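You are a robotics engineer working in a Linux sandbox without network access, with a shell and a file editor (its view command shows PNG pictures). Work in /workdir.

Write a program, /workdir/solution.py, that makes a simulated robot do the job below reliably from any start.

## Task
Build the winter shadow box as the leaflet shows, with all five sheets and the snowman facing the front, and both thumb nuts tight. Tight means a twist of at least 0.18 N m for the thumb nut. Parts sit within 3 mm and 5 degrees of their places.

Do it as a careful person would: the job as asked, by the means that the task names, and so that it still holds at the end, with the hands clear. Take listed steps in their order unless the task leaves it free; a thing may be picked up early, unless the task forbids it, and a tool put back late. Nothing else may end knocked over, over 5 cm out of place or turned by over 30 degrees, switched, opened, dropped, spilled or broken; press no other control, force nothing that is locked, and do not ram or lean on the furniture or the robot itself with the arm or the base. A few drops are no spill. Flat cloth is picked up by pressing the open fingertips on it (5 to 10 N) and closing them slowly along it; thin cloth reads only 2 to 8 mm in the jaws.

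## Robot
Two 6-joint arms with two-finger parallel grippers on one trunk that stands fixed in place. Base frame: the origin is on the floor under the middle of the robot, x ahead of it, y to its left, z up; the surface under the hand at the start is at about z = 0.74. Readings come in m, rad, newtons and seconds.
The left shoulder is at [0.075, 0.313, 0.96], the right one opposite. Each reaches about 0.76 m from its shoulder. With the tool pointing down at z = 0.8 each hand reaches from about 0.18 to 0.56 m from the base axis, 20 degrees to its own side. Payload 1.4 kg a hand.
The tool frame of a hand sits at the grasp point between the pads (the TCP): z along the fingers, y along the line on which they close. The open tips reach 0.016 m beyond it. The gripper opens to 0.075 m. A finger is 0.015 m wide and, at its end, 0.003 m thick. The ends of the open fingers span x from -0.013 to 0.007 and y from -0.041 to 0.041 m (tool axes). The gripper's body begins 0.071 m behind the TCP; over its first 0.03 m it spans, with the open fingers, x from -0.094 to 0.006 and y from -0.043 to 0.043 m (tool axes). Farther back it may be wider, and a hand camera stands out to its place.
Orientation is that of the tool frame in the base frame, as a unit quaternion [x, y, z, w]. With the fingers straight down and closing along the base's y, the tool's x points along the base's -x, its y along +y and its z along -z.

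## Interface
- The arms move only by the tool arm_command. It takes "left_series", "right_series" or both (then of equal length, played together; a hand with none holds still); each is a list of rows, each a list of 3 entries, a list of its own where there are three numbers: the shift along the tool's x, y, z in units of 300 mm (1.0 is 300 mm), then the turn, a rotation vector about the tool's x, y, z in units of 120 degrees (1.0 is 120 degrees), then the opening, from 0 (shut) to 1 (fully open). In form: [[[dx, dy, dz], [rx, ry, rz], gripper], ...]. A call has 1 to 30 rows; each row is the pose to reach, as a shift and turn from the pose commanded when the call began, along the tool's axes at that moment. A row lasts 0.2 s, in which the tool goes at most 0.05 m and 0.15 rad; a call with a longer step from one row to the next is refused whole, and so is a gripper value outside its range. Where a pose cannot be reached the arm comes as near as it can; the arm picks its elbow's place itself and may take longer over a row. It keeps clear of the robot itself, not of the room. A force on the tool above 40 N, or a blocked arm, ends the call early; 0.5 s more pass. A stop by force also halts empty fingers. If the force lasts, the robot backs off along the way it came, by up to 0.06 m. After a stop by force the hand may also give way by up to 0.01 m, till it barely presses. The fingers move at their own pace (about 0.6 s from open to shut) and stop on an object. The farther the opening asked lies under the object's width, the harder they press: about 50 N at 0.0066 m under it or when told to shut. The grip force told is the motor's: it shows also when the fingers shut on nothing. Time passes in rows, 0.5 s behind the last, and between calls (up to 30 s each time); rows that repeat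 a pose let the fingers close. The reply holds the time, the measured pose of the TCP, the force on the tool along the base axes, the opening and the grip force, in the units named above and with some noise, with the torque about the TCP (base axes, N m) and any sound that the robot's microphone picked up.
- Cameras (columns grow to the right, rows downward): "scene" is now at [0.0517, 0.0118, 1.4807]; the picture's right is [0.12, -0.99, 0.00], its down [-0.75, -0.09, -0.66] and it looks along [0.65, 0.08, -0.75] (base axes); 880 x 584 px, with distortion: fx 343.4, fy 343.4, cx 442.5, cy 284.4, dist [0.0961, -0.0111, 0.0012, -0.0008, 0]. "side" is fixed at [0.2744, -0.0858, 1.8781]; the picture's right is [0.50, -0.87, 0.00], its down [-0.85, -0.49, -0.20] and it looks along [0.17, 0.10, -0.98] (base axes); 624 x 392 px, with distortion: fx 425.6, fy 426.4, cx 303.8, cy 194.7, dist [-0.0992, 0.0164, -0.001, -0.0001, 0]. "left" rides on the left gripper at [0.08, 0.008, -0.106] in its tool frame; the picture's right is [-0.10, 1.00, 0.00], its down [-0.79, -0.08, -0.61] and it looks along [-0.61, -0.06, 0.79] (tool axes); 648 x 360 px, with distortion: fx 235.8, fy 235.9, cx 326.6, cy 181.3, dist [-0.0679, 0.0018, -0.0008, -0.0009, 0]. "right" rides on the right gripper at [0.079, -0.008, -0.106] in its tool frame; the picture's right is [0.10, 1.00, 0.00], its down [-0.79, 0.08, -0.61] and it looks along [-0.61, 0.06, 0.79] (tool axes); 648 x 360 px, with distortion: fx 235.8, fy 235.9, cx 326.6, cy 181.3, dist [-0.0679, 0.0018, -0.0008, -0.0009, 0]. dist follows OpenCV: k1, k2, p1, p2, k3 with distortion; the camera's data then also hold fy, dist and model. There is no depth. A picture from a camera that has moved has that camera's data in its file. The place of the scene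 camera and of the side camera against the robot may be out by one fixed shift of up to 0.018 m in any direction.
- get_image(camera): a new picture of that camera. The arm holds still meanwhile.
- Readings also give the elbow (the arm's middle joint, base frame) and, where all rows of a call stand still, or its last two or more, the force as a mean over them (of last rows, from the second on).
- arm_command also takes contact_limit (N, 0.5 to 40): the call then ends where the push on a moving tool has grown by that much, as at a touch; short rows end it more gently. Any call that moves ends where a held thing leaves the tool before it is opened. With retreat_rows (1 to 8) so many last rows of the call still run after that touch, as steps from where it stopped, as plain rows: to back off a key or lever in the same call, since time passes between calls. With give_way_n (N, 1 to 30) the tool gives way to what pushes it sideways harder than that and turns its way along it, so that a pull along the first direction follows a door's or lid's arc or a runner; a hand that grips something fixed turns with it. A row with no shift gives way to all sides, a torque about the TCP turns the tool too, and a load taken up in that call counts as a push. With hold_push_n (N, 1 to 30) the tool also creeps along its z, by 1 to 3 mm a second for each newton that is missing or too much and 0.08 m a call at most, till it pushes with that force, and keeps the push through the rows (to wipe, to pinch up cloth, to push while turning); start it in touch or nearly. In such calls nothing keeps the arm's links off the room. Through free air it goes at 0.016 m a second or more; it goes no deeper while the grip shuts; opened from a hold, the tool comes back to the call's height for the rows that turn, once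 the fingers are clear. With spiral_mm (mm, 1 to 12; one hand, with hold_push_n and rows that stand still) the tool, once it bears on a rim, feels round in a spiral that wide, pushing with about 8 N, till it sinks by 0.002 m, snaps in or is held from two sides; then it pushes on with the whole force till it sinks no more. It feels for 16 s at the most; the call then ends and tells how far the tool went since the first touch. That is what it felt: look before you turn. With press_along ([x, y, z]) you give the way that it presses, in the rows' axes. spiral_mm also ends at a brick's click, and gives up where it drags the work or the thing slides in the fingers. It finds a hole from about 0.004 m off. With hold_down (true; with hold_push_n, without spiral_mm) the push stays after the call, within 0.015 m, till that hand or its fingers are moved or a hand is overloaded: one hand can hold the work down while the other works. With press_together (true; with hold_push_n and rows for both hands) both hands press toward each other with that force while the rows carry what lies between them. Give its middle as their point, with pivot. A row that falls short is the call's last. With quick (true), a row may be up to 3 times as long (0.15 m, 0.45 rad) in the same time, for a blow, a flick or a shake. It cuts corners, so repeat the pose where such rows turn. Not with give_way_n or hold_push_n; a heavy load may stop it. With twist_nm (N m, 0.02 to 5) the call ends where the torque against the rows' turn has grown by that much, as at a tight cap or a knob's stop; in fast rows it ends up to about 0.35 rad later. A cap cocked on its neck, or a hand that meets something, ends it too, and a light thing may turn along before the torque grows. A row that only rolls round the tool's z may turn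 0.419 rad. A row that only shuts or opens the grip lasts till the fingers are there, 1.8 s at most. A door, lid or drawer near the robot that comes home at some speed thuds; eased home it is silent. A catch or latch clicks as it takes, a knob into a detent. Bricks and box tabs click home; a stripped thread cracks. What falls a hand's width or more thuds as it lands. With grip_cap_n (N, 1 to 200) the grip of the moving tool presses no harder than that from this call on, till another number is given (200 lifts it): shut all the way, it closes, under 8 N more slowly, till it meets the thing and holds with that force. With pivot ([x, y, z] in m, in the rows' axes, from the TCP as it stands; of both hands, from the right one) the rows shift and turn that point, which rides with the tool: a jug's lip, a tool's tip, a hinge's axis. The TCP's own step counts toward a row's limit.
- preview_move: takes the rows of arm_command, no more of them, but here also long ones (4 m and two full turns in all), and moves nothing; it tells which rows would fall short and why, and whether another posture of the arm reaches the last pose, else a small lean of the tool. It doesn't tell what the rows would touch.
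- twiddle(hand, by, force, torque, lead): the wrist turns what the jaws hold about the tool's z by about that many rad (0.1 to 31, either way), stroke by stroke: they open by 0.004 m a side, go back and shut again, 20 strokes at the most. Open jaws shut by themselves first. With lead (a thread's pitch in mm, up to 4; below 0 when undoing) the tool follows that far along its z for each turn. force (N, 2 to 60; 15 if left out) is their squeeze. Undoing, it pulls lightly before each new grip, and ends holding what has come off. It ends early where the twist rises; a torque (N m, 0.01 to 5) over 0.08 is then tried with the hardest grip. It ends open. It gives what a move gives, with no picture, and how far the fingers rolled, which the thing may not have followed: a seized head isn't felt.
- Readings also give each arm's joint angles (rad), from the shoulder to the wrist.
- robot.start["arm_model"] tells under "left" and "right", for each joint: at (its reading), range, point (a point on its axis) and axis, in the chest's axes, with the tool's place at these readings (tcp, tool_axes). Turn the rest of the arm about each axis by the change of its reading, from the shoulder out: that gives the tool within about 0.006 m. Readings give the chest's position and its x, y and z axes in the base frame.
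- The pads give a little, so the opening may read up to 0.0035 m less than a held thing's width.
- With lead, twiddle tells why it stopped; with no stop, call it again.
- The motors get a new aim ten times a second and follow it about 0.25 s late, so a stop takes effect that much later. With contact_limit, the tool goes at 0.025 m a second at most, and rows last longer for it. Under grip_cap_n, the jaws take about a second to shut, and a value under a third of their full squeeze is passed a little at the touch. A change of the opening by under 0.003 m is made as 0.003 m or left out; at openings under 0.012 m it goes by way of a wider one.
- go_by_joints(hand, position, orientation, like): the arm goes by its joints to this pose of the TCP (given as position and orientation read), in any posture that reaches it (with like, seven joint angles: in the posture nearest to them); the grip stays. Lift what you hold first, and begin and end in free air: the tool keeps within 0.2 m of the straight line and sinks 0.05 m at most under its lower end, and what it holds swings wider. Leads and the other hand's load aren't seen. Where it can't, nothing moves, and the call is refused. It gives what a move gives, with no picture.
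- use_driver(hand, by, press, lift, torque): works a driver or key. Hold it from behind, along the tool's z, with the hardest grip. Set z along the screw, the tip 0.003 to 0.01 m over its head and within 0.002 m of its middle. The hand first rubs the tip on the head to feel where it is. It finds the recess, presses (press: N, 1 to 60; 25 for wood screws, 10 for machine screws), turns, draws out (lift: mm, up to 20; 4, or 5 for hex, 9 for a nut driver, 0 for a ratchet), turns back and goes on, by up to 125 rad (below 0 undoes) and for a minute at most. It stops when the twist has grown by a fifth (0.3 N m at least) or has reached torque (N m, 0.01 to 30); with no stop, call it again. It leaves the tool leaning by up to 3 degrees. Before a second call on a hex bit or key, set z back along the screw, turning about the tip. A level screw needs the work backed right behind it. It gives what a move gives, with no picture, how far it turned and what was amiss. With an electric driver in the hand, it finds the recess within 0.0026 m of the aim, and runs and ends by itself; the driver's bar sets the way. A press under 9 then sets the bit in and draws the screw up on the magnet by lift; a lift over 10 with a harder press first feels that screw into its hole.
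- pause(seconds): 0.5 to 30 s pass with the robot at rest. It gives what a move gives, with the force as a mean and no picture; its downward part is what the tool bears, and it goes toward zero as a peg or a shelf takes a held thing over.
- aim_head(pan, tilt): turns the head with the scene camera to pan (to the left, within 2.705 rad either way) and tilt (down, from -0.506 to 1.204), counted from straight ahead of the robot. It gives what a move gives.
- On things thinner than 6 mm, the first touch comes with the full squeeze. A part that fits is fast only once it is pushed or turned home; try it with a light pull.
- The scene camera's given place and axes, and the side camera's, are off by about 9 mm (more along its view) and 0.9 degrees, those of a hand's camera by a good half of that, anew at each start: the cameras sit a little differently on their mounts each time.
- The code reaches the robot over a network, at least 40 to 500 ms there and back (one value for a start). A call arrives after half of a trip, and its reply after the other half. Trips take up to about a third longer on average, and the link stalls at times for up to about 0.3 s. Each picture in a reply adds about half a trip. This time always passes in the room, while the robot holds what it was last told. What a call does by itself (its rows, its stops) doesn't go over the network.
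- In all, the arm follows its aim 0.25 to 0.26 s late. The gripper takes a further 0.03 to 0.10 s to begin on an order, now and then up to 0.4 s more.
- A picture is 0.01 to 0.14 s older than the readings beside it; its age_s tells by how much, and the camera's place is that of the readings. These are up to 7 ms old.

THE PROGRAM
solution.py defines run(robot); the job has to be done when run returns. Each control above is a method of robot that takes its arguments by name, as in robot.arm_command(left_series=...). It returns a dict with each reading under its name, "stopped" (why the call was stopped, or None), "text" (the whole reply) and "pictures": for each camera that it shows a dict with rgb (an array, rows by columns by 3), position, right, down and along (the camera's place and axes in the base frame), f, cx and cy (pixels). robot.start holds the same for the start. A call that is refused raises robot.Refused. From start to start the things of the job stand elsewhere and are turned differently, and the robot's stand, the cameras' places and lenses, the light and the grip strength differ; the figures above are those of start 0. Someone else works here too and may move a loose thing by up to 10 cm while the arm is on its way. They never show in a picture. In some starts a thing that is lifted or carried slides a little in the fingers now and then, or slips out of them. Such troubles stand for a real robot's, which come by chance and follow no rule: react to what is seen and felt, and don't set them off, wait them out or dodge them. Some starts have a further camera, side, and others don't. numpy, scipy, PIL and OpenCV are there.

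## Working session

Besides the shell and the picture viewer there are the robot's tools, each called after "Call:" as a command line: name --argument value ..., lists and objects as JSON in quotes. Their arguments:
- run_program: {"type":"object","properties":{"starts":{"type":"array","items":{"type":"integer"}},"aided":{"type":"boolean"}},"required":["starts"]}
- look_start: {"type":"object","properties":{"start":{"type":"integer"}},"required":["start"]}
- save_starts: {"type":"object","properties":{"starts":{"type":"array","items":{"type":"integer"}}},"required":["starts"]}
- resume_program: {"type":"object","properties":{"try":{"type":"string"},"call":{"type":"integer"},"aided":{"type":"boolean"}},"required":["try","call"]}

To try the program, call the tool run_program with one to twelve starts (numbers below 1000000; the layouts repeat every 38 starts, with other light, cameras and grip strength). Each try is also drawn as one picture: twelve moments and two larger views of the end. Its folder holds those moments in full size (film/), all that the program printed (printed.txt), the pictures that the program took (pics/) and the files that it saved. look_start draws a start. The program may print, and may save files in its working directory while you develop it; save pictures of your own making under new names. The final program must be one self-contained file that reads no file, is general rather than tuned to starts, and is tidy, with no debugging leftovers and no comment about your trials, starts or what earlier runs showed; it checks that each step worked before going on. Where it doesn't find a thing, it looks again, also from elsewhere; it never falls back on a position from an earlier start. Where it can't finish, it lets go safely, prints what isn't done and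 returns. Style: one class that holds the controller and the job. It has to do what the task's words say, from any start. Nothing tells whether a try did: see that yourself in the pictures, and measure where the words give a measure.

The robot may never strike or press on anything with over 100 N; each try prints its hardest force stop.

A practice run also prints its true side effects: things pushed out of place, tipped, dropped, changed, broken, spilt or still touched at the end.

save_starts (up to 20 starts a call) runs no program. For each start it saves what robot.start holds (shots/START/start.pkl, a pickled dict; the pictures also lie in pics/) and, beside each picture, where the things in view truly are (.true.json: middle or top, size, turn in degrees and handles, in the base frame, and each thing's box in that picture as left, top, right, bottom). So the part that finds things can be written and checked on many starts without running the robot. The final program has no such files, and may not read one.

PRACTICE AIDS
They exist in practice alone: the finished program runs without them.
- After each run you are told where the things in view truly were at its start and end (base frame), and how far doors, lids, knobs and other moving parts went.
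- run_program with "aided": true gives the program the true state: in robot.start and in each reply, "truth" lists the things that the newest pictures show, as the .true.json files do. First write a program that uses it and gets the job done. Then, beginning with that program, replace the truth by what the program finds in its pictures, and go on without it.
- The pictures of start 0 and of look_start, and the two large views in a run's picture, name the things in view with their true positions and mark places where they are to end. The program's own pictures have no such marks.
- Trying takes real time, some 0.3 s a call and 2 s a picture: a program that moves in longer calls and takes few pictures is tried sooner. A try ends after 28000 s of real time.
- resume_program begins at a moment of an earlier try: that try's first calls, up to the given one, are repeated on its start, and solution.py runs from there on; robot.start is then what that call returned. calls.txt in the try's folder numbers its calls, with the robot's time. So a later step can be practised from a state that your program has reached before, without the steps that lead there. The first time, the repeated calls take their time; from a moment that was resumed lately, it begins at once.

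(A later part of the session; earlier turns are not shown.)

```bash
cd /workdir && awk '/=== roof/{f=1} f' runs/046_start208/log.txt | grep -a -v -E "stroke|sight" | head -60 | cut -c1-230
```

```text
=== roof call 320 clock 664.4 cpu 72
DBG d2 1 DBG refit first nut 0.9 61 [ 0.8  1.2 -1.3] TRUE [ 0.1 -0.9  0.7] yaw 1 vs -0.1 tilt 0 vs 0
DBG plan first nut 1.0 left 0.044 [ 20.   78.3 131. ] yaw -165 pitch 0 yaw -25 pitch -0
[328 p76] DBG refit first nut 0.95 60 [-1.4 -0.2 -0.5] TRUE [ 2.2 -0.3  0. ] yaw 1 vs -0.1 tilt 0 vs 0
DBG approach [-4.2  1.6 -0.9]
[330 p77] DBG refit first nut 0.93 60 [-0.5 -0.  -0.6] TRUE [ 2.4 -0.3  0.1] yaw 1 vs -0.1 tilt 0 vs 0
DBG approach [-3.8  0.8 -3.3]
DBG approach [-0.5  0.7 -0.5]
DBG at grasp [ 0.3  0.8 -0.5 -2.2 -0.9  0.5]
DBG gripped 0.0238 [ 0.2  0.7 -0.3 -1.6 -0.3 -0.2]
[335 p78] DBG held first nut resting 0.97 33 [-0.3 -0.1 -0.  -1.4 10.6 -0.1] TRUE [ 1.9  0.1 -0.7] yaw 1 vs -0.2 tilt 0 vs 0
DBG d2 7 DBG held first nut  0.85 33 [ 0.2  0.  -0.5 -2.4 27.2 -0.1] TRUE [-1.2 -0.4  0.6] yaw 141 vs 140.3 tilt 1 vs 1
DBG hover [ 1.4 -1.   6.1  6.7 -0.4  4.2]
DBG lowered [ 1.7 -0.8 -1.3  1.3 -5.4  1.9]
DBG d2 5 DBG held first nut resting 0.94 33 [ 1.2  0.5 -0.   0.8 23.1 -0.3] TRUE [-1.  -0.4 -0.5] yaw 141 vs 140.0 tilt 0 vs 2
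DBG seen height 1.0
DBG d2 3 DBG held first nut  0.91 32 [-0.  -0.3 -1.9 -1.7  1.6 -0.2] TRUE [-1.  -0.2  0.9] yaw 141 vs 140.3 tilt 2 vs 0
DBG hover [ 0.1 -0.3 14.4  4.7  6.5  1.4]
DBG lowered [ 1.  -0.6  7.1  0.3 -2.3  1. ]
DBG d2 11 DBG seen height 9.0
DBG d2 5 DBG held first nut  0.91 33 [ 0.1 -0.1 -0.1 -2.9 -1.4 -0.3] TRUE [-0.4  0.3  0.7] yaw 141 vs 140.2 tilt 2 vs 1
DBG hover [ 0.1  0.1 15.5  1.8 -4.1 -0.9]
DBG lowered [ 1.5 -0.2  7.3 -1.2 -4.8 -0.3]
DBG d2 14 DBG seen height 8.2
DBG d2 4 DBG on stud 0.2 65 [0.  0.  4.9] TRUE [-6.   8.7 -1.4] yaw 141 vs -0.0 tilt 48 vs 0
DBG d2 4 DBG on stud 0.25 65 [ 0.  -0.1  1.1] TRUE [-6.   8.8  2.4] yaw 141 vs 0.0 tilt 48 vs 0
DBG find first nut scene []
DBG find first nut scene [(0.96, 0.63, 0.49, False), (0.84, 0.7, 1.0, False)]
DBG d2 1 DBG find first nut right [(0.8, 0.6, 0.8, False), (0.67, 0.48, 1.0, False)]
DBG d2 1 DBG find first nut right []
DBG d2 1 DBG find first nut right []
DBG d2 2 DBG find first nut left [(0.42, 0.5, 0.39, False), (0.52, 0.0, 0.0, False)]
DBG d2 5 DBG find first nut left []
Starting over: the first nut is nowhere to be seen
Traceback (most recent call last):
  File "solution.py", line 2138, in insist
    if step(*arguments):
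       ~~~~^^^^^^^^^^^^
  File "solution.py", line 2056, in fit_nut
    self.find(name)
    ~~~~~~~~~^^^^^^
  File "solution.py", line 1221, in find
    raise Trouble(f"the {self.lost[0]} is nowhere to be seen")
<run_path>.Trouble: the first nut is nowhere to be seen
DBG find first nut scene [(0.93, 0.67, 0.48, False), (0.82, 0.72, 1.0, False)]
DBG d2 4 DBG refit first nut 0.38 61 [ 1.  -5.4  0.3] TRUE [-73.6 -23.1 125.2] yaw 141 vs 7.7 tilt 48 vs 0
DBG find first nut scene [(0.61, 0.72, 0.81, False), (0.68, 1.0, 0.15, False)]
DBG find first nut scene [(0.95, 0.65, 0.51, False), (0.83, 0.7, 1.0, False)]
DBG refit first nut 0.17 58 [ 2.2 -0.9 -0. ] TRUE [-75.8 -32.3 125.6] yaw 141 vs -4.3 tilt 48 vs 0
DBG find first nut scene [(0.93, 0.7, 0.48, False), (0.81, 0.72, 1.0, False)]
DBG d2 2 DBG refit first nut 0.25 61 [ 3.1 -1.5  0.6] TRUE [-75.7 -27.2 124.9] yaw 141 vs 7.7 tilt 48 vs 0
DBG find first nut scene [(0.94, 0.73, 0.48, False), (0.83, 0.71, 1.0, False)]
DBG refit first nut 0.21 58 [0.6 0.4 0. ] TRUE [-74.9 -29.2 125.5] yaw 141 vs -4.3 tilt 48 vs 0
DBG find first nut scene [(0.43, 0.79, 0.46, False), (0.47, 0.67, 0.05, False)]
DBG find first nut scene [(0.95, 0.67, 0.49, False), (0.84, 0.68, 1.0, False)]
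DBG d2 2 DBG refit first nut 0.23 61 [ 1.9 -0.5  0. ] TRUE [-75.1 -32.4 125.5] yaw 141 vs -8.3 tilt 48 vs 0
DBG find first nut scene [(0.9, 0.84, 0.5, False), (0.78, 0.69, 0.94, False)]
Starting over: the first nut cannot be made out
Traceback (most recent call last):
  File "solution.py", line 2138, in insist
```

```bash
cd /workdir && python3 - <<'EOF'
import re,glob
for f in sorted(glob.glob('runs/04[036]_start*/log.txt')):
    t=open(f).read()
    i=t.find('=== roof')
    if i<0: continue
    out=[]
    for m in re.finditer(r'DBG (lowered|seen height|on stud|plan \w+ nut) ?([^\n]*)',t[i:]):
        k,r=m.groups()
        if k=='lowered': out.append('L%s'%r.strip('[] ').split()[2])
        elif k=='seen height': out.append('s'+r.strip())
        elif k=='on stud': out.append('O'+re.search(r'\[([^\]]*)\]',r).group(1).split()[2])
        else: out.append('|')
    print(f[5:17],' '.join(out)[:260])
EOF
```

```text
040_start41/ | L-0.7 L6. O6.2 O0.1 | L-2.1 L4.8 O6.2 O0.2
040_start58/ | L-0.4 L9.1 L8.9 L8.9 L8.9 L8.8 L9. L5.4 O6.5 O0.3 | L-1.3 L10.3 L10.1 L6.4 O6. O0.5
040_start75/ | | L-1.4 L6.7 O5.3 O0.4 | L0.1 | L-1. L5.4 O6.4 O-0.3
040_start80/ | L-1.8 L5.8 O6.3 O0.1 | L-1.7 L5.5 O6.1 O-0.
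040_start81/ | L-1. L9.7 L9.7 L9.9 L9.5 L9.7 L9.7 L9.4 L9.7 L9.2 L5.6 O6.7 O0.6 | L-1.1 L5.9 O6.4 O0.9
040_start82/ | L-0.1 | L-0.5 L9.8 L9.8 L9.6 L9.5 L9.6 L9.4 L9.4 L9.6 L9.3 L9.3 L9.3 L9.3 L9.4 L9.6 L9.6 L9.2 L9.4 L5.4 O6.5 O0.3 | L-1. L10.1 L6.2 O5.9 O-0.1
040_start84/ | L-1.4 L6.1 O6.7 O0.8 | L-1.3 L9.3 L9.6 L9.6 L5.9 O6.4 O0.
040_start87/ | L-0.9 L7.6 O6.6 O0.3 | L-1.5 L6. O5.8 O0.7
040_start89/ | L-1.1 L9.6 L9.1 L5.6 O6.2 O0.4 | L-1.6 L9.3 L6.1 O6.1 O-0.1
040_start90/ | L-1.3 L5.6 O6.2 O0.5 | L-1.7 L8.9 L6. O6.1 O0.2
040_start92/ | L0. | L-2. L6.3 O5.9 O0.4 | L-1.6 L5.8 O5.6 O0.4
040_start95/ | L-2. L6.1 O6.5 O0.3 | L1. L7.1 O3.9 O0.
043_start100 | | L-0.5 s-1.8 L8.4 L8.7 L8.7 L8.5 L5.1 s5.2 O6.6 O0.6 | L-1.9 s1.2 L5.8 s7.1 O6.1 O-0.4
043_start104 | L-0.1 | | L-1.3 s0.3 L9.1 L9.4 L5.9 s6.2 O6.1 O0.7 | L-1.1 s1.1 L5.4 s5.4 O6.6 O0.1
043_start107 | L-2.6 s1.5 L10.5 L6.8 s7.0 O6.4 O0.3 | L-1.5 s1.0 L10.2 L5.9 s6.9 O5.9 O-0.2
043_start109 | L-0.9 s0.7 L7.3 s8.8 L8.4 L8. L4.7 s5.0 O7. O0.6 | L-1.4 s-0.1 L8.2 L8.3 L5.9 s6.1 O5.6 O-0.3
043_start111 | L-2. s0.9 L10.1 L6.3 s7.0 O6.5 O0.3 | L-0.5 s0.2 L5. s5.7 O6.7 O0.7
043_start112 | L-1.8 s0.9 L10.2 L5.8 s6.9 O6.4 O0.7 | L-1.4 s1.2 L6.5 s7.0 O6.3 O0.2
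043_start113 | L-1.5 s0.0 L5.9 s6.5 O6.7 O0.3 | L0.6 | L-0.9 s-0.3 L5.9 s5.8 O6.2 O0.6
043_start86/ | L-0.6 s0.8 L9.6 L8.7 L9. L8.6 L5.5 s6.8 O6.8 O0.4 | L-0.3 s0.5 L5.1 s6.4 O5.9 O0.3
043_start92/ | L0.1 | L-0.5 s-0.7 L5.8 s5.8 O6.2 O0.2 | L-0.9 s0.5 L9.1 L6.1 s7.2 O5.9 O-0.
043_start95/ | L-1.1 s0.3 L5.1 s6.7 O6.4 O0.4 | L-0.7 s-0.4 L9.5 L5. s5.7 O5.9 O-0.3
043_start97/ | L-1.5 s0.5 L5.3 s6.2 O6.6 O0.8 | L-2. s1.6 L6.1 s7.5 O6.3 O-0.
046_start201 | L0.2 | L-2. s-0.1 L5.7 s6.8 O6. O0.1 | L-1. s0.2 L6.2 s6.1 O5.2 O0.1
046_start202 | L-0.5 s-0.7 L9.8 L7.3 s6.8 O6.7 O0.4 | L-1.3 s0.0 L10.5 L6.3 s7.8 O6.1 O0.2
046_start205 | L-0.7 s-0.1 L5.5 s6.0 O6.6 O0.5 | L-1.4 s0.4 L5.7 s5.9 O5.8 O-0.2
046_start206 | L0.2 | L-1.8 s1.0 L6.2 s7.0 O6.1 O0.2 | L-1.3 s0.6 L6.4 s7.0 O5.6 O0.3
046_start207 | L-1. s0.1 L9.8 L9.3 L5.7 s6.1 O6. O0.1 | L-1.2 s0.1 L5.6 s6.8 O5.7 O-0.2
046_start208 | L-1.3 s1.0 L7.1 s9.0 L7.3 s8.2 O4.9 O1.1
046_start209 | L-1.5 s0.2 L6. s6.1 O6. O-0. | L-0.1 s-0.9 L7. s8.7 L8.2 L9. L5.2 s6.1 O5.4 O-1.1
046_start210 | L-0.6 s0.0 L5.7 s5.8 O6.4 O0.4 | L-1.4 s0.4 L5.7 s6.8 O6.3 O-0.2
046_start211 | L-1.2 s0.2 L5.7 s6.2 O6.5 O0.5 | L-0.9 s0.6 L5.3 s6.1 O6.1 O0.4
```

```bash
cd /workdir && awk '/=== roof/{f=1} f' runs/046_start208/log.txt | grep -a -o -E "\[[0-9]+ p[0-9]+\]" | head -14 | tr '\n' ' '; cat > t80.py <<'EOF'
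from lib import *
import sys
run=sys.argv[1]
for k in eval(sys.argv[2]):
    b,v=from_pic(run,k)
    n=sys.argv[3]
    ts=[t for t in b.robot.truth if 'nut' in t['name'] or 'frame' in t['name']]
    print(k,v.camera,[(np.round(t['centre'],4).tolist(),t['tilt']) for t in ts], b.dbg_error(n))
EOF
python3 t80.py 046_start208 "range(79,87)" "first nut"; cat t74.py
```

```text
[323 p75] [328 p76] [330 p77] [335 p78] [339 p79] [342 p80] [345 p81] [349 p82] [352 p83] [358 p84] [364 p85] [367 p86] [368 p87] [371 p88] 79 left [([0.369, 0.114, 0.905], 1), ([0.318, -0.147, 0.755], 0), ([0.374, 0.038, 0.815], 0)] TRUE [-1.1 -0.6  0.2] yaw 141 vs 140.4 tilt 1 vs 1
80 left [([0.365, 0.114, 0.877], 0), ([0.318, -0.147, 0.755], 0), ([0.374, 0.038, 0.815], 0)] TRUE [-0.1  0.   0.8] yaw 141 vs 140.1 tilt 0 vs 0
81 left [([0.394, 0.117, 0.905], 2), ([0.318, -0.147, 0.755], 0), ([0.374, 0.038, 0.815], 0)] TRUE [-1.  -0.5 -1. ] yaw 141 vs 140.2 tilt 2 vs 0
82 left [([0.392, 0.117, 0.887], 2), ([0.318, -0.147, 0.755], 0), ([0.374, 0.038, 0.815], 0)] TRUE [-1.4 -0.4  2.2] yaw 141 vs 140.0 tilt 2 vs 0
83 left [([0.393, 0.116, 0.907], 2), ([0.318, -0.147, 0.755], 0), ([0.374, 0.038, 0.815], 0)] TRUE [-0.2  0.5  0.6] yaw 141 vs 140.1 tilt 2 vs 0
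84 left [([0.391, 0.117, 0.887], 2), ([0.318, -0.147, 0.755], 0), ([0.374, 0.038, 0.815], 0)] TRUE [-2.1 -0.3  2.2] yaw 141 vs 140.0 tilt 2 vs 0
85 left [([0.388, 0.125, 0.881], 48), ([0.318, -0.147, 0.755], 0), ([0.374, 0.038, 0.815], 0)] TRUE [-6.   8.7 -2. ] yaw 141 vs 0.0 tilt 48 vs 0
86 left [([0.388, 0.125, 0.881], 48), ([0.318, -0.147, 0.755], 0), ([0.374, 0.038, 0.815], 0)] TRUE [-6.   8.7 -2. ] yaw 141 vs -0.0 tilt 48 vs 0
from lib import *
import sys
# run, [(k, name, halfsize)], crops with the model's outline as noted after the picture (next state)
run=sys.argv[1]; ims=[]
for k,name,h in eval(sys.argv[2]):
    b,v=from_pic(run,k); b.sight_box(v)
    T=b.where(name); part=PARTS[name]
    u=project(v,apply(T,[(0,0,part.waist/2)]))[0]
    s=440//(2*h)+1
    im=draw(v,moved(T,part.outline(apply(inv(T),v.pose[:3,3])))[:,:3],s)
    c=(u*s).astype(int); im=np.pad(im,((h*s*2,)*2,(h*s*2,)*2,(0,0)))[c[1]+h*s:c[1]+3*h*s,c[0]+h*s:c[0]+3*h*s]
    ims.append(cv2.resize(im,(440,440),interpolation=cv2.INTER_AREA))
while len(ims)%3: ims.append(ims[0]*0)
save('a',np.vstack([np.hstack(ims[i:i+3]) for i in range(0,len(ims),3)]))
```

```bash
cd /workdir && python3 st.py 046_start208 352 && sed -n '351,353p' runs/046_start208/calls.txt && cat > b2.py <<'EOF'
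def body(b):
    name='first nut'; hand=b.things[name].hand; plan=b.arms[hand].plan; goal=plan.goal=SEATS[name][0]@pose(R=plan.goal[:3,:3])
    for dx,dy in ((0,0),(2,0),(-2,0),(0,2),(0,-2),(3,1)):
        plan.goal=shifted(goal,dx*MM,dy*MM)
        b.hover(name,plan,0.0155)
        b.lower(name,plan,PERCH-0.001,2.5)
        b.seen_height(name); print('RES before',dx,dy,b.dbg_error(name),[t['centre'] for t in b.robot.truth if 'nut' in t['name'] or 'frame' in t['name']])
        t0=b.reading['clock']
        b.send({hand:[b.arms[hand].sent]*2},hold_push_n=6,spiral_mm=4,press_along=list(-b.arms[hand].sent[2,:3]))
        print('RES text',b.reading['stopped'],[l for l in b.reading['text'].split('\n') if l.split(':')[0] not in b.reading],b.reading['clock']-t0,b.reading[hand+'_ft_force'],b.height(name,plan))
        b.seen_height(name); print('RES after',b.dbg_error(name),[t['centre'] for t in b.robot.truth if 'nut' in t['name'] or 'frame' in t['name']])
        b.regain(hand)
        b.straight(hand,shifted(b.tool(hand),dz=0.014),0.005)
EOF
sed -i 's/np.set_printoptions(precision=1,/np.set_printoptions(precision=1,/' dev.py; python3 mk.py b2.py 046_start208 352
```

```text
saved 352 83
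351 732.4 s arm_command
352 732.6 s get_image
353 735.3 s arm_command
```

Call:
resume_program --try "046_start208" --call 352 --aided true

```text
start 208: the program ran to its end; ended at 911 s after 60 calls; force stops 0; side effects: scene nut is still touched; picture: runs/050_start208/film.png
truly, at the start (base frame, m): night sky sheet middle [0.532, 0.273, 0.799], turned -90.0 degrees; village sheet middle [0.667, 0.273, 0.799], turned -90.0 degrees; fir wood sheet middle [0.487, 0.273, 0.799], turned -90.0 degrees; snowdrift sheet middle [0.622, 0.273, 0.799], turned -90.0 degrees; front arch sheet middle [0.577, 0.273, 0.799], turned -90.0 degrees; shadow box roof middle [0.635, -0.19, 0.764], turned -90.0 degrees; wooden snowman figure middle [0.399, -0.294, 0.752], turned -81.0 degrees; wooden fir figure middle [0.47, -0.086, 0.779], turned 1.0 degrees; thumb nut middle [0.522, -0.102, 0.755], turned 90.0 degrees; thumb nut middle [0.503, -0.147, 0.755], turned -139.0 degrees
truly, at the end (base frame, m): night sky sheet middle [0.435, 0.039, 0.811], turned -90.0 degrees; village sheet middle [0.414, 0.039, 0.811], turned -90.0 degrees; fir wood sheet middle [0.394, 0.039, 0.811], turned -90.0 degrees; snowdrift sheet middle [0.374, 0.039, 0.811], turned -90.0 degrees; front arch sheet middle [0.354, 0.038, 0.811], turned -90.0 degrees; shadow box roof middle [0.395, 0.039, 0.877], turned -90.0 degrees; wooden snowman figure middle [0.321, 0.079, 0.79], turned -90.0 degrees; wooden fir figure middle [0.321, -0.006, 0.791], turned 22.0 degrees; thumb nut middle [0.396, 0.118, 0.902], turned -130.0 degrees; thumb nut middle [0.318, -0.147, 0.755], turned -138.0 degrees; shadow box frame middle [0.374, 0.039, 0.815], turned -90.0 degrees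; shadow box board middle [0.389, 0.038, 0.751], turned -90.0 degrees
=== end call 412 clock 910.9 cpu 16
```

```bash
cd /workdir && grep -a -E "RES|lowered|seen h|held|Error|stop" runs/050_start208/log.txt | cut -c1-330
```

```text
DBG d2 5 DBG held first nut  0.91 33 [ 0.1 -0.1 -0.1 -4.4  2.8 -0.1] TRUE [-0.7 -0.1  1.1] yaw 141 vs 139.9 tilt 2 vs 0
DBG lowered [-0.4  0.5  7.8  2.9  1.5 -1. ]
DBG d2 2 DBG seen height 8.3
RES before 0 0 TRUE [-0.8  0.4  1.6] yaw 141 vs 140.0 tilt 2 vs 0 [[0.393, 0.116, 0.887], [0.318, -0.147, 0.755], [0.374, 0.038, 0.815]]
RES text None [] 18.09999999999991 [1.9, -1.1, 8.9] 0.008178193698283764
DBG d2 19 DBG seen height 8.4
RES after TRUE [-0.2  1.6  1.2] yaw 142 vs 140.8 tilt 1 vs 2 [[0.393, 0.116, 0.887], [0.318, -0.147, 0.755], [0.374, 0.038, 0.815]]
DBG d2 2 DBG held first nut  0.91 33 [ 0.1 -0.1 -0.1 -1.9 12.7  0.1] TRUE [-0.7  0.2  0.9] yaw 140 vs 139.6 tilt 3 vs 0
DBG lowered [ 0.3  0.8  4.6  4.2  0.3 -4.4]
DBG d2 1 DBG seen height 4.5
RES before 2 0 TRUE [-0.9 -0.2  1. ] yaw 140 vs 139.7 tilt 0 vs 0 [[0.394, 0.116, 0.883], [0.318, -0.147, 0.755], [0.374, 0.038, 0.815]]
RES text None [] 18.09999999999991 [0.8, -0.2, 7.5] 0.0039713774829324144
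DBG d2 2 DBG seen height 4.2
RES after TRUE [-1.1 -0.1  1.4] yaw 141 vs 140.1 tilt 0 vs 1 [[0.394, 0.116, 0.883], [0.318, -0.147, 0.755], [0.374, 0.038, 0.815]]
DBG d2 4 DBG held first nut  0.82 33 [ 0.2 -0.3 -0.1 -1.3  4.9 -0.3] TRUE [-0.7 -0.6  0.3] yaw 140 vs 139.8 tilt 1 vs 0
DBG lowered [ 2.   0.2  7.2 -0.2 -4.  -1.2]
DBG d2 4 DBG seen height 8.6
RES before -2 0 TRUE [-1.2 -0.2  1.7] yaw 140 vs 139.9 tilt 1 vs 0 [[0.389, 0.118, 0.887], [0.318, -0.147, 0.755], [0.374, 0.039, 0.815]]
RES text None [] 18.100000000000023 [-0.6, -0.7, 9.0] 0.007845470309018943
DBG d2 5 DBG seen height 8.4
RES after TRUE [-1.   0.8  1.7] yaw 141 vs 140.1 tilt 1 vs 1 [[0.389, 0.118, 0.887], [0.318, -0.147, 0.755], [0.374, 0.039, 0.815]]
DBG d2 4 DBG held first nut  0.85 33 [ 0.2 -0.3 -0.1 -0.6  2.6 -0.2] TRUE [-0.9 -0.2  0.6] yaw 140 vs 139.7 tilt 1 vs 0
DBG lowered [ 0.6  0.2  7.3  1.  -1.  -3.1]
DBG d2 6 DBG seen height 8.4
RES before 0 2 TRUE [-1.3 -0.3  2.1] yaw 140 vs 139.8 tilt 1 vs 0 [[0.392, 0.119, 0.887], [0.318, -0.147, 0.755], [0.374, 0.039, 0.815]]
RES text None [] 18.0 [1.1, -0.3, 9.2] 0.00797653864927561
DBG d2 6 DBG seen height 8.3
RES after TRUE [-0.2  0.5  1.4] yaw 141 vs 140.2 tilt 0 vs 1 [[0.393, 0.119, 0.887], [0.318, -0.147, 0.755], [0.374, 0.039, 0.815]]
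DBG d2 3 DBG held first nut  0.85 33 [ 0.2 -0.2 -0.1 -0.2  3.2 -0.2] TRUE [-0.4 -0.4 -0. ] yaw 140 vs 139.7 tilt 1 vs 0
DBG lowered [ 1.   0.4  7.6  1.7 -3.8 -2.4]
DBG d2 5 DBG seen height 8.4
RES before 0 -2 TRUE [-0.9 -0.3  1.8] yaw 140 vs 139.9 tilt 0 vs 0 [[0.392, 0.115, 0.887], [0.318, -0.147, 0.755], [0.374, 0.039, 0.815]]
RES text None [] 18.0 [0.7, -0.7, 8.9] 0.007912004887197455
DBG d2 3 DBG seen height 8.3
RES after TRUE [-1.2 -0.3  1.5] yaw 140 vs 139.8 tilt 1 vs 1 [[0.392, 0.115, 0.887], [0.318, -0.147, 0.755], [0.374, 0.039, 0.815]]
DBG d2 2 DBG held first nut  0.88 33 [ 0.2 -0.2  0.  -0.5 14.8 -0.1] TRUE [-1.8 -0.2  1.2] yaw 140 vs 139.7 tilt 1 vs 0
DBG lowered [-0.4 -0.4  8.   1.4 -2.9 -4.5]
DBG d2 2 DBG seen height 8.3
RES before 3 1 TRUE [-0.4 -0.2  1.4] yaw 140 vs 139.7 tilt 0 vs 0 [[0.397, 0.118, 0.887], [0.318, -0.147, 0.755], [0.374, 0.039, 0.815]]
RES text None [] 18.0 [0.9, 0.0, 7.0] 0.008212406554659712
DBG d2 2 DBG seen height 8.4
RES after TRUE [-1.3  0.1  1.3] yaw 140 vs 140.0 tilt 1 vs 1 [[0.397, 0.118, 0.887], [0.318, -0.147, 0.755], [0.375, 0.039, 0.815]]
```

```bash
cd /workdir && cat > /tmp/p2.py <<'EOF'
from ed import sub
s=open('src/i_handle.py').read()
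a=s.index('    def rest_and_measure('); b=s.index('    def insert(')
s=s[:a]+'''    def rest_and_measure(self, name, plan, spots):
        """Rests a held thing on the freest of some spots, where a picture shows exactly how it sits in the hand."""
        hand, obstacles = plan.hand, self.obstacles(name)
        trials = [SimpleNamespace(**{**vars(plan), "goal": spot}) for spot in spots]
        trial = max(trials, key=lambda trial: self.room_at(
            hand, [self.tool_over(name, trial, height) for height in (0, plan.rise)], self.opening(hand), obstacles))
        self.hover(name, trial, 0.008, exact=False)
        self.lower(name, trial, -0.003, 1.0)
        view = self.look_from_hand(hand)
        T = self.grounded(PARTS[name], view.error @ self.where(name), apply(view.error, view.pose[:3, 3]))
        self.put(name, inv(view.error) @ T, hand)
        self.refit_held(name, view, resting=True)
        print("DBG rested", (view.error @ self.where(name))[2, 3] * 1000 - 871, (view.error @ self.where(name) - self.where(name))[:3, 3] * 1000)
        self.straight(hand, self.within_reach(hand, self.tool_over(name, trial, plan.rise)), 0.006)

    def look_from_hand(self, hand):
        """A view whose pose is reckoned from the joints; its error is the move to where the box shows it to be."""
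        view = self.snap(hand)
        anchored, seen = self.sight_box(view), view.pose
        view.pose = self.tool(hand) @ self.eye(hand)
        view.error = seen @ inv(view.pose) if anchored else np.eye(4)
        return view

    def seen_at(self, name, plan, height):
        """Looks whether a held thing is down to some height over its goal and has not been tipped in the fingers."""
        view = self.look_from_hand(plan.hand)
        self.refit_held(name, view)
        T = inv(self.box @ pose(plan.goal[:3, 3])) @ view.error @ self.where(name)
        print("DBG seen height", T[:3, 3] * 1000, round(math.acos(min(1, T[2, 2])) / DEG))
        return T[2, 2] > math.cos(9 * DEG) and T[2, 3] < height

'''+s[b:]
a=s.index('    def stands_at_goal('); b=s.index('    def let_go(')
s=s[:a]+s[b:]
open('src/i_handle.py','w').write(s)
sub('i_handle.py','''        view = self.snap(hand)
        self.sight_box(view)
        view.pose = self.tool(hand) @ self.eye(hand)
        from_head''','''        view = self.look_from_hand(hand)
        from_head''')
sub('j_job.py','lambda: self.stands_at_goal(name, plan))','lambda: self.seen_at(name, plan, 0.0023))')
sub('j_job.py','''            roof = self.rest_and_measure(name, plan, [shifted(plan.goal, x * MM, inward * y * MM)
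                                                      for x, y in ((-18, 22), (18, 22), (0, 28), (-28, 4), (28, 4))])
            self.insert(name, plan, 0.0155, PERCH - 0.001, 0.0032, lambda: self.seen_height(name) < roof + PERCH + 0.0023)
''','''            self.rest_and_measure(name, plan, [shifted(plan.goal, x * MM, inward * y * MM)
                                               for x, y in ((-18, 22), (18, 22), (0, 28), (-28, 4), (28, 4))])
            self.insert(name, plan, 0.0155, PERCH - 0.001, 0.0036, lambda: self.seen_at(name, plan, PERCH + 0.0023))
''')
EOF
PYTHONPATH=. python3 /tmp/p2.py && cat > b2.py <<'EOF'
def body(b):
    for name in NUTS:
        b.examine(name)
        plan = b.bring(name, SEATS[name], 0.028)
        inward = -np.sign(plan.goal[1, 3])
        for rep in range(3):
            b.rest_and_measure(name, plan, [shifted(plan.goal, x * MM, inward * y * MM) for x, y in ((-18, 22), (18, 22), (0, 28), (-28, 4), (28, 4))])
            b.insert(name, plan, 0.0155, PERCH - 0.001, 0.006, lambda: b.seen_at(name, plan, PERCH + 0.0023))
            print('RES',b.dbg_error(name))
            if rep<2: b.straight(plan.hand, shifted(b.tool(plan.hand), dz=0.02), 0.005)
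        b.let_go(plan.hand, plan.release)
        b.put(name, b.box @ shifted(SEATS[name][0], dz=PERCH))
        b.height_on_stud(name)
EOF
python3 mk.py b2.py 046_start208 320
```

```text
(no output)
```

Call:
resume_program --try "046_start208" --call 320 --aided true

```text
start 208: the program ran to its end; ended at 1011 s after 203 calls; force stops 0; side effects: none; picture: runs/051_start208/film.png
truly, at the start (base frame, m): night sky sheet middle [0.532, 0.273, 0.799], turned -90.0 degrees; village sheet middle [0.667, 0.273, 0.799], turned -90.0 degrees; fir wood sheet middle [0.487, 0.273, 0.799], turned -90.0 degrees; snowdrift sheet middle [0.622, 0.273, 0.799], turned -90.0 degrees; front arch sheet middle [0.577, 0.273, 0.799], turned -90.0 degrees; shadow box roof middle [0.635, -0.19, 0.764], turned -90.0 degrees; wooden snowman figure middle [0.399, -0.294, 0.752], turned -81.0 degrees; wooden fir figure middle [0.47, -0.086, 0.779], turned 1.0 degrees; thumb nut middle [0.522, -0.102, 0.755], turned 90.0 degrees; thumb nut middle [0.503, -0.147, 0.755], turned -139.0 degrees
truly, at the end (base frame, m): night sky sheet middle [0.434, 0.037, 0.811], turned -90.0 degrees; village sheet middle [0.414, 0.038, 0.811], turned -90.0 degrees; fir wood sheet middle [0.394, 0.037, 0.811], turned -90.0 degrees; snowdrift sheet middle [0.374, 0.038, 0.811], turned -90.0 degrees; front arch sheet middle [0.354, 0.037, 0.811], turned -90.0 degrees; shadow box roof middle [0.394, 0.038, 0.877], turned -90.0 degrees; wooden snowman figure middle [0.321, 0.078, 0.79], turned -90.0 degrees; wooden fir figure middle [0.32, -0.007, 0.791], turned 22.0 degrees; thumb nut middle [0.394, 0.116, 0.883], turned -130.0 degrees; thumb nut middle [0.394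, -0.041, 0.883], turned -132.0 degrees; shadow box frame middle [0.374, 0.038, 0.815], turned -90.0 degrees; shadow box board middle [0.389, 0.038, 0.751], turned -90.0 degrees
=== end call 523 clock 1009.7 cpu 40
```

```bash
cd /workdir && grep -a -E "RES|lowered|seen h|held|Error|stop|rested|stud" runs/051_start208/log.txt | sed -E 's/DBG //g; s/d2 [0-9]+ //; s/yaw.*vs.*tilt/tilt/' | cut -c1-150
```

```text
[335 p3] held first nut resting 0.97 32 [ 0.2 -0.1 -0.   0.9 14.8 -0.2] TRUE [1.6 0.  0.4] tilt 0 vs 1
held first nut  0.94 32 [ 0.2  0.1 -0.3 -2.2 18.2  0. ] TRUE [-0.8  0.2  0.4] tilt 1 vs 0
lowered [ 1.  -0.4 -1.9 -0.  -0.5  0.5]
held first nut resting 0.94 31 [ 0.1  0.2 -0.  -1.2 -8.4  0.3] TRUE [-0.5  0.3  0.5] tilt 1 vs 0
rested 0.0007651090115814441 [0.5 0.1 1. ]
held first nut  0.97 32 [ 0.2 -0.2 -0.4 -1.7 32.  -0.4] TRUE [-0.6 -0.1 -0.5] tilt 1 vs 1
lowered [-0.6 -1.3  4.7 -4.   5.4  0.5]
held first nut  1.0 31 [ 0.2 -0.  -0.1  2.2  2.3  0.1] TRUE [-1.   0.3  0.8] tilt 0 vs 0
seen height [0.4 0.3 5.3] 0
RES TRUE [-0.9  0.2  0.7] tilt 0 vs 0
held first nut  0.81 32 [ 0.2 -0.2 -0.4 -0.1 34.7 -0.6] TRUE [-1.2 -0.8  0.3] tilt 0 vs 2
lowered [ 1.5 -0.6 -1.1 -1.1 -5.2  1.2]
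held first nut resting 0.94 31 [ 0.   0.  -0.   2.9 35.2  0.2] TRUE [-1.2 -0.8  0.1] tilt 1 vs 2
rested -0.05421731477440517 [ 0.3 -0.1  0.5]
held first nut  0.9 31 [ 0.1  0.  -0.3  0.2  9.6 -0. ] TRUE [-1.2 -0.6 -0.7] tilt 2 vs 0
lowered [-0.4  0.1  5.7  0.5 -4.9 -1.9]
held first nut  1.0 31 [ 0.2 -0.1 -0.2  2.4 13.   0.1] TRUE [-0.3  0.9 -0.1] tilt 0 vs 1
seen height [0.1 0.7 5.8] 0
RES TRUE [-0.2  0.7 -0.3] tilt 0 vs 0
held first nut  0.93 30 [ 0.2 -0.1 -0.4  2.5 34.1 -0. ] TRUE [-1.2 -0.3 -0.3] tilt 1 vs 2
lowered [ 1.4  0.7 -0.5  1.9 -5.6  0.2]
held first nut resting 0.97 31 [-0.1 -0.  -0.   2.4 31.3  0.1] TRUE [-1.1 -0.4 -0.1] tilt 1 vs 2
rested -0.04257678417604893 [-0.6 -0.4  0.3]
held first nut  0.91 32 [ 0.2 -0.2 -0.3  0.1 10.9 -0.4] TRUE [-0.8  0.1 -0.2] tilt 2 vs 1
lowered [ 1.9 -0.   9.1 -0.2 -8.6  3. ]
held first nut  0.9 31 [ 0.1  0.  -0.2  1.3  7.4  0. ] TRUE [-0.6 -0.3  0.5] tilt 1 vs 1
seen height [-2.1  1.1  9.8] 0
held first nut  0.94 31 [ 0.1 -0.1 -0.3  0.1 11.3 -0.1] TRUE [-0.1  0.7 -0.6] tilt 2 vs 1
lowered [ 2.   0.7  8.9  2.4 -5.9 -3.6]
held first nut  0.97 31 [ 0.1 -0.1 -0.2  1.5  7.3 -0.1] TRUE [-0.1  0.1  0.5] tilt 1 vs 1
seen height [-2.5  0.8  9.8] 0
held first nut  0.87 31 [ 0.1  0.1 -0.2  1.   6.1  0. ] TRUE [-0.7 -0.4 -0.5] tilt 2 vs 0
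lowered [ 1.4 -1.2  8.8 -2.  -2.1  1.9]
held first nut  0.97 31 [ 0.1 -0.1 -0.2  0.   7.  -0.1] TRUE [-0.2  0.4  0.6] tilt 2 vs 0
seen height [-0.6  2.   9.8] 0
held first nut  0.9 31 [ 0.2 -0.1 -0.2  1.   9.  -0.3] TRUE [-0.2  0.1 -1.2] tilt 2 vs 0
lowered [-1.2 -0.2  9.3 -2.4  2.4  0. ]
held first nut  0.97 31 [ 0.1 -0.  -0.2 -0.6  6.1 -0. ] TRUE [-0.1  0.5  0.3] tilt 2 vs 0
seen height [ 0.4 -0.5 10. ] 0
held first nut  0.94 31 [ 0.1 -0.1 -0.2 -0.1 10.1 -0.1] TRUE [-0.2  0.3 -0.6] tilt 2 vs 1
lowered [ 1.8 -0.1  9.   0.  -3.6 -0.2]
held first nut  0.97 31 [ 0.2 -0.  -0.2  0.6  6.9 -0.1] TRUE [0.1 0.2 0.5] tilt 2 vs 1
seen height [-1.5  1.5  9.9] 0
held first nut  0.9 31 [ 0.1 -0.  -0.2  0.4  9.2 -0. ] TRUE [-0.7  0.1 -1. ] tilt 1 vs 1
lowered [ 1.3 -1.1  9.1 -4.1 -0.5  1.1]
held first nut  0.9 31 [ 0.1 -0.  -0.2 -0.1  5.8 -0.1] TRUE [-0.9 -0.5  0.4] tilt 2 vs 0
seen height [-0.8  1.4  9.8] 0
held first nut  0.87 31 [ 0.2 -0.  -0.2  0.7  7.8 -0.1] TRUE [-0.8  0.2 -1. ] tilt 2 vs 1
lowered [-0.1  0.2  9.5 -1.2  6.6 -7.5]
held first nut  0.97 31 [ 0.1 -0.  -0.2 -0.8  6.4 -0.1] TRUE [0.3 0.2 0.1] tilt 2 vs 0
seen height [-0.3 -0.3 10. ] 1
held first nut  0.88 32 [ 0.1 -0.2 -0.2 -1.1 17.1 -0.3] TRUE [-0.1 -0.2 -1.4] tilt 2 vs 1
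lowered [ 0.4 -0.8  9.2 -0.3 -2.4  1.6]
held first nut  0.97 31 [ 0.1 -0.  -0.2  0.8  7.  -0. ] TRUE [-0.5 -0.3  0.3] tilt 1 vs 1
seen height [-0.3  1.1  9.9] 0
held first nut  0.9 31 [ 0.1  0.  -0.2  0.3  8.2 -0. ] TRUE [-0.4  0.  -0.8] tilt 2 vs 1
lowered [ 1.5  0.4  9.1 -1.  -4.8 -0.5]
held first nut  0.94 31 [ 0.1 -0.  -0.2  0.3  5.8 -0. ] TRUE [-0.7  0.2  0.4] tilt 1 vs 1
seen height [-1.6  0.5  9.8] 0
held first nut  0.87 31 [ 0.2 -0.  -0.2  0.7  9.7 -0.2] TRUE [ 0.1 -0.  -0.8] tilt 1 vs 1
lowered [ 1.5 -0.1  5.5  1.1 -4.4  0.3]
held first nut  1.0 30 [ 0.1 -0.1 -0.1  2.5 26.7 -0. ] TRUE [ 0.1 -1.4  0. ] tilt 0 vs 2
seen height [-2.1 -0.3  6.1] 0
RES TRUE [ 0.1 -1.5 -0.1] tilt 0 vs 0
on stud 0.8 65 [0.3 0.4 6. ] TRUE [ 0.7 -0.6 -0.5] tilt 0 vs 0
[476 p38] held second nut resting 1.0 33 [-0.2  0.3 -0.   0.1  0.5 -0. ] TRUE [-1.4 -1.9 -0.4] tilt 0 vs 0
held second nut  1.0 32 [ 0.1  0.1 -0.1 -0.  -0.2 -0.2] TRUE [-0.4 -1.5 -0.1] tilt 0 vs 0
lowered [-1.5 -1.4 -0.9 -5.5  6.1 -1.5]
held second nut resting 1.0 32 [ 0.   0.1 -0.   0.2  5.6 -0.1] TRUE [-0.2 -0.2 -0.4] tilt 0 vs 1
rested -0.0016303874131153862 [ 0.2 -0.3  0.1]
held second nut  1.0 32 [ 0.1 -0.  -0.1  0.3  1.7 -0.1] TRUE [ 0.1  0.  -0.9] tilt 0 vs 0
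lowered [-0.1 -0.7  6.  -3.3  2.4 -1.2]
held second nut  1.0 32 [ 0.1  0.1 -0.2 -0.   6.4 -0.2] TRUE [-0.4 -0.7 -0.4] tilt 0 vs 1
seen height [ 0.  -0.1  6.1] 0
RES TRUE [-0.4 -0.6 -0.6] tilt 0 vs 0
held second nut  1.0 32 [ 0.1  0.1 -0.2 -0.8 10.4 -0.3] TRUE [ 0.6  0.1 -1.1] tilt 0 vs 1
lowered [-0.4 -0.3 -0.1 -2.7  2.1 -0.2]
held second nut resting 1.0 32 [-0.   0.  -0.  -0.6  8.3 -0. ] TRUE [ 0.5 -0.1 -0.5] tilt 0 vs 1
rested -0.00033169045832437405 [ 0.8 -0.5 -0. ]
held second nut  1.0 32 [ 0.1  0.  -0.2 -0.1  0.8 -0.1] TRUE [-0.3  0.5 -0.2] tilt 1 vs 0
lowered [-0.4 -1.1  5.7 -3.6  1.1 -3.7]
held second nut  0.97 32 [ 0.1  0.1 -0.2  0.  12.4 -0.3] TRUE [-0.  -0.4 -0.4] tilt 0 vs 1
seen height [ 0.2 -0.4  6.3] 0
RES TRUE [-0.  -0.2 -0.6] tilt 0 vs 0
held second nut  1.0 32 [ 0.1  0.  -0.2  0.6 16.  -0.2] TRUE [ 0.2 -0.3 -0.8] tilt 0 vs 1
lowered [-0.9 -0.7 -0.5 -2.9  3.2 -0.6]
held second nut resting 1.0 32 [-0.1 -0.  -0.   0.3 14.   0.1] TRUE [-0.4  0.1 -0.8] tilt 0 vs 1
rested 0.015176626683683025 [-0.1  0.5 -0.3]
held second nut  1.0 32 [ 0.1  0.  -0.1  2.3 -3.4 -0. ] TRUE [-0.1  0.3 -1. ] tilt 1 vs 0
lowered [-1.1 -0.9  6.1 -2.3  4.4  0.8]
held second nut  1.0 32 [ 0.1  0.2 -0.  -0.8 -2.5 -0.5] TRUE [ 0.3 -0.7 -0.7] tilt 0 vs 0
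seen height [ 0.  -0.6  6.3] 0
RES TRUE [ 0.3 -0.5 -0.8] tilt 0 vs 0
on stud 0.82 67 [ 0.3 -0.3  5.8] TRUE [-0.4 -0.4 -0.3] tilt 0 vs 1
```

```bash
cd /workdir && rm -rf /tmp/src_bak7 && cp -r src /tmp/src_bak7 && python3 mk.py final && python3 -c "
import ast;ast.parse(open('solution.py').read())" && python3 -m pyflakes solution.py 2>&1 | head; python3 mk.py b1.py; df -h /workdir | tail -1
```

```text
/dev/vda        252G   11G   71G  13% /Traceback (most recent call last):
  File "/workdir/mk.py", line 10, in <module>
    compile(src,'solution.py','exec'); open('/workdir/solution.py','w').write(src)
    ~~~~~~~^^^^^^^^^^^^^^^^^^^^^^^^^^
  File "solution.py", line 866
    if not complete:
    ^^^
IndentationError: expected an indented block after 'if' statement on line 865
```

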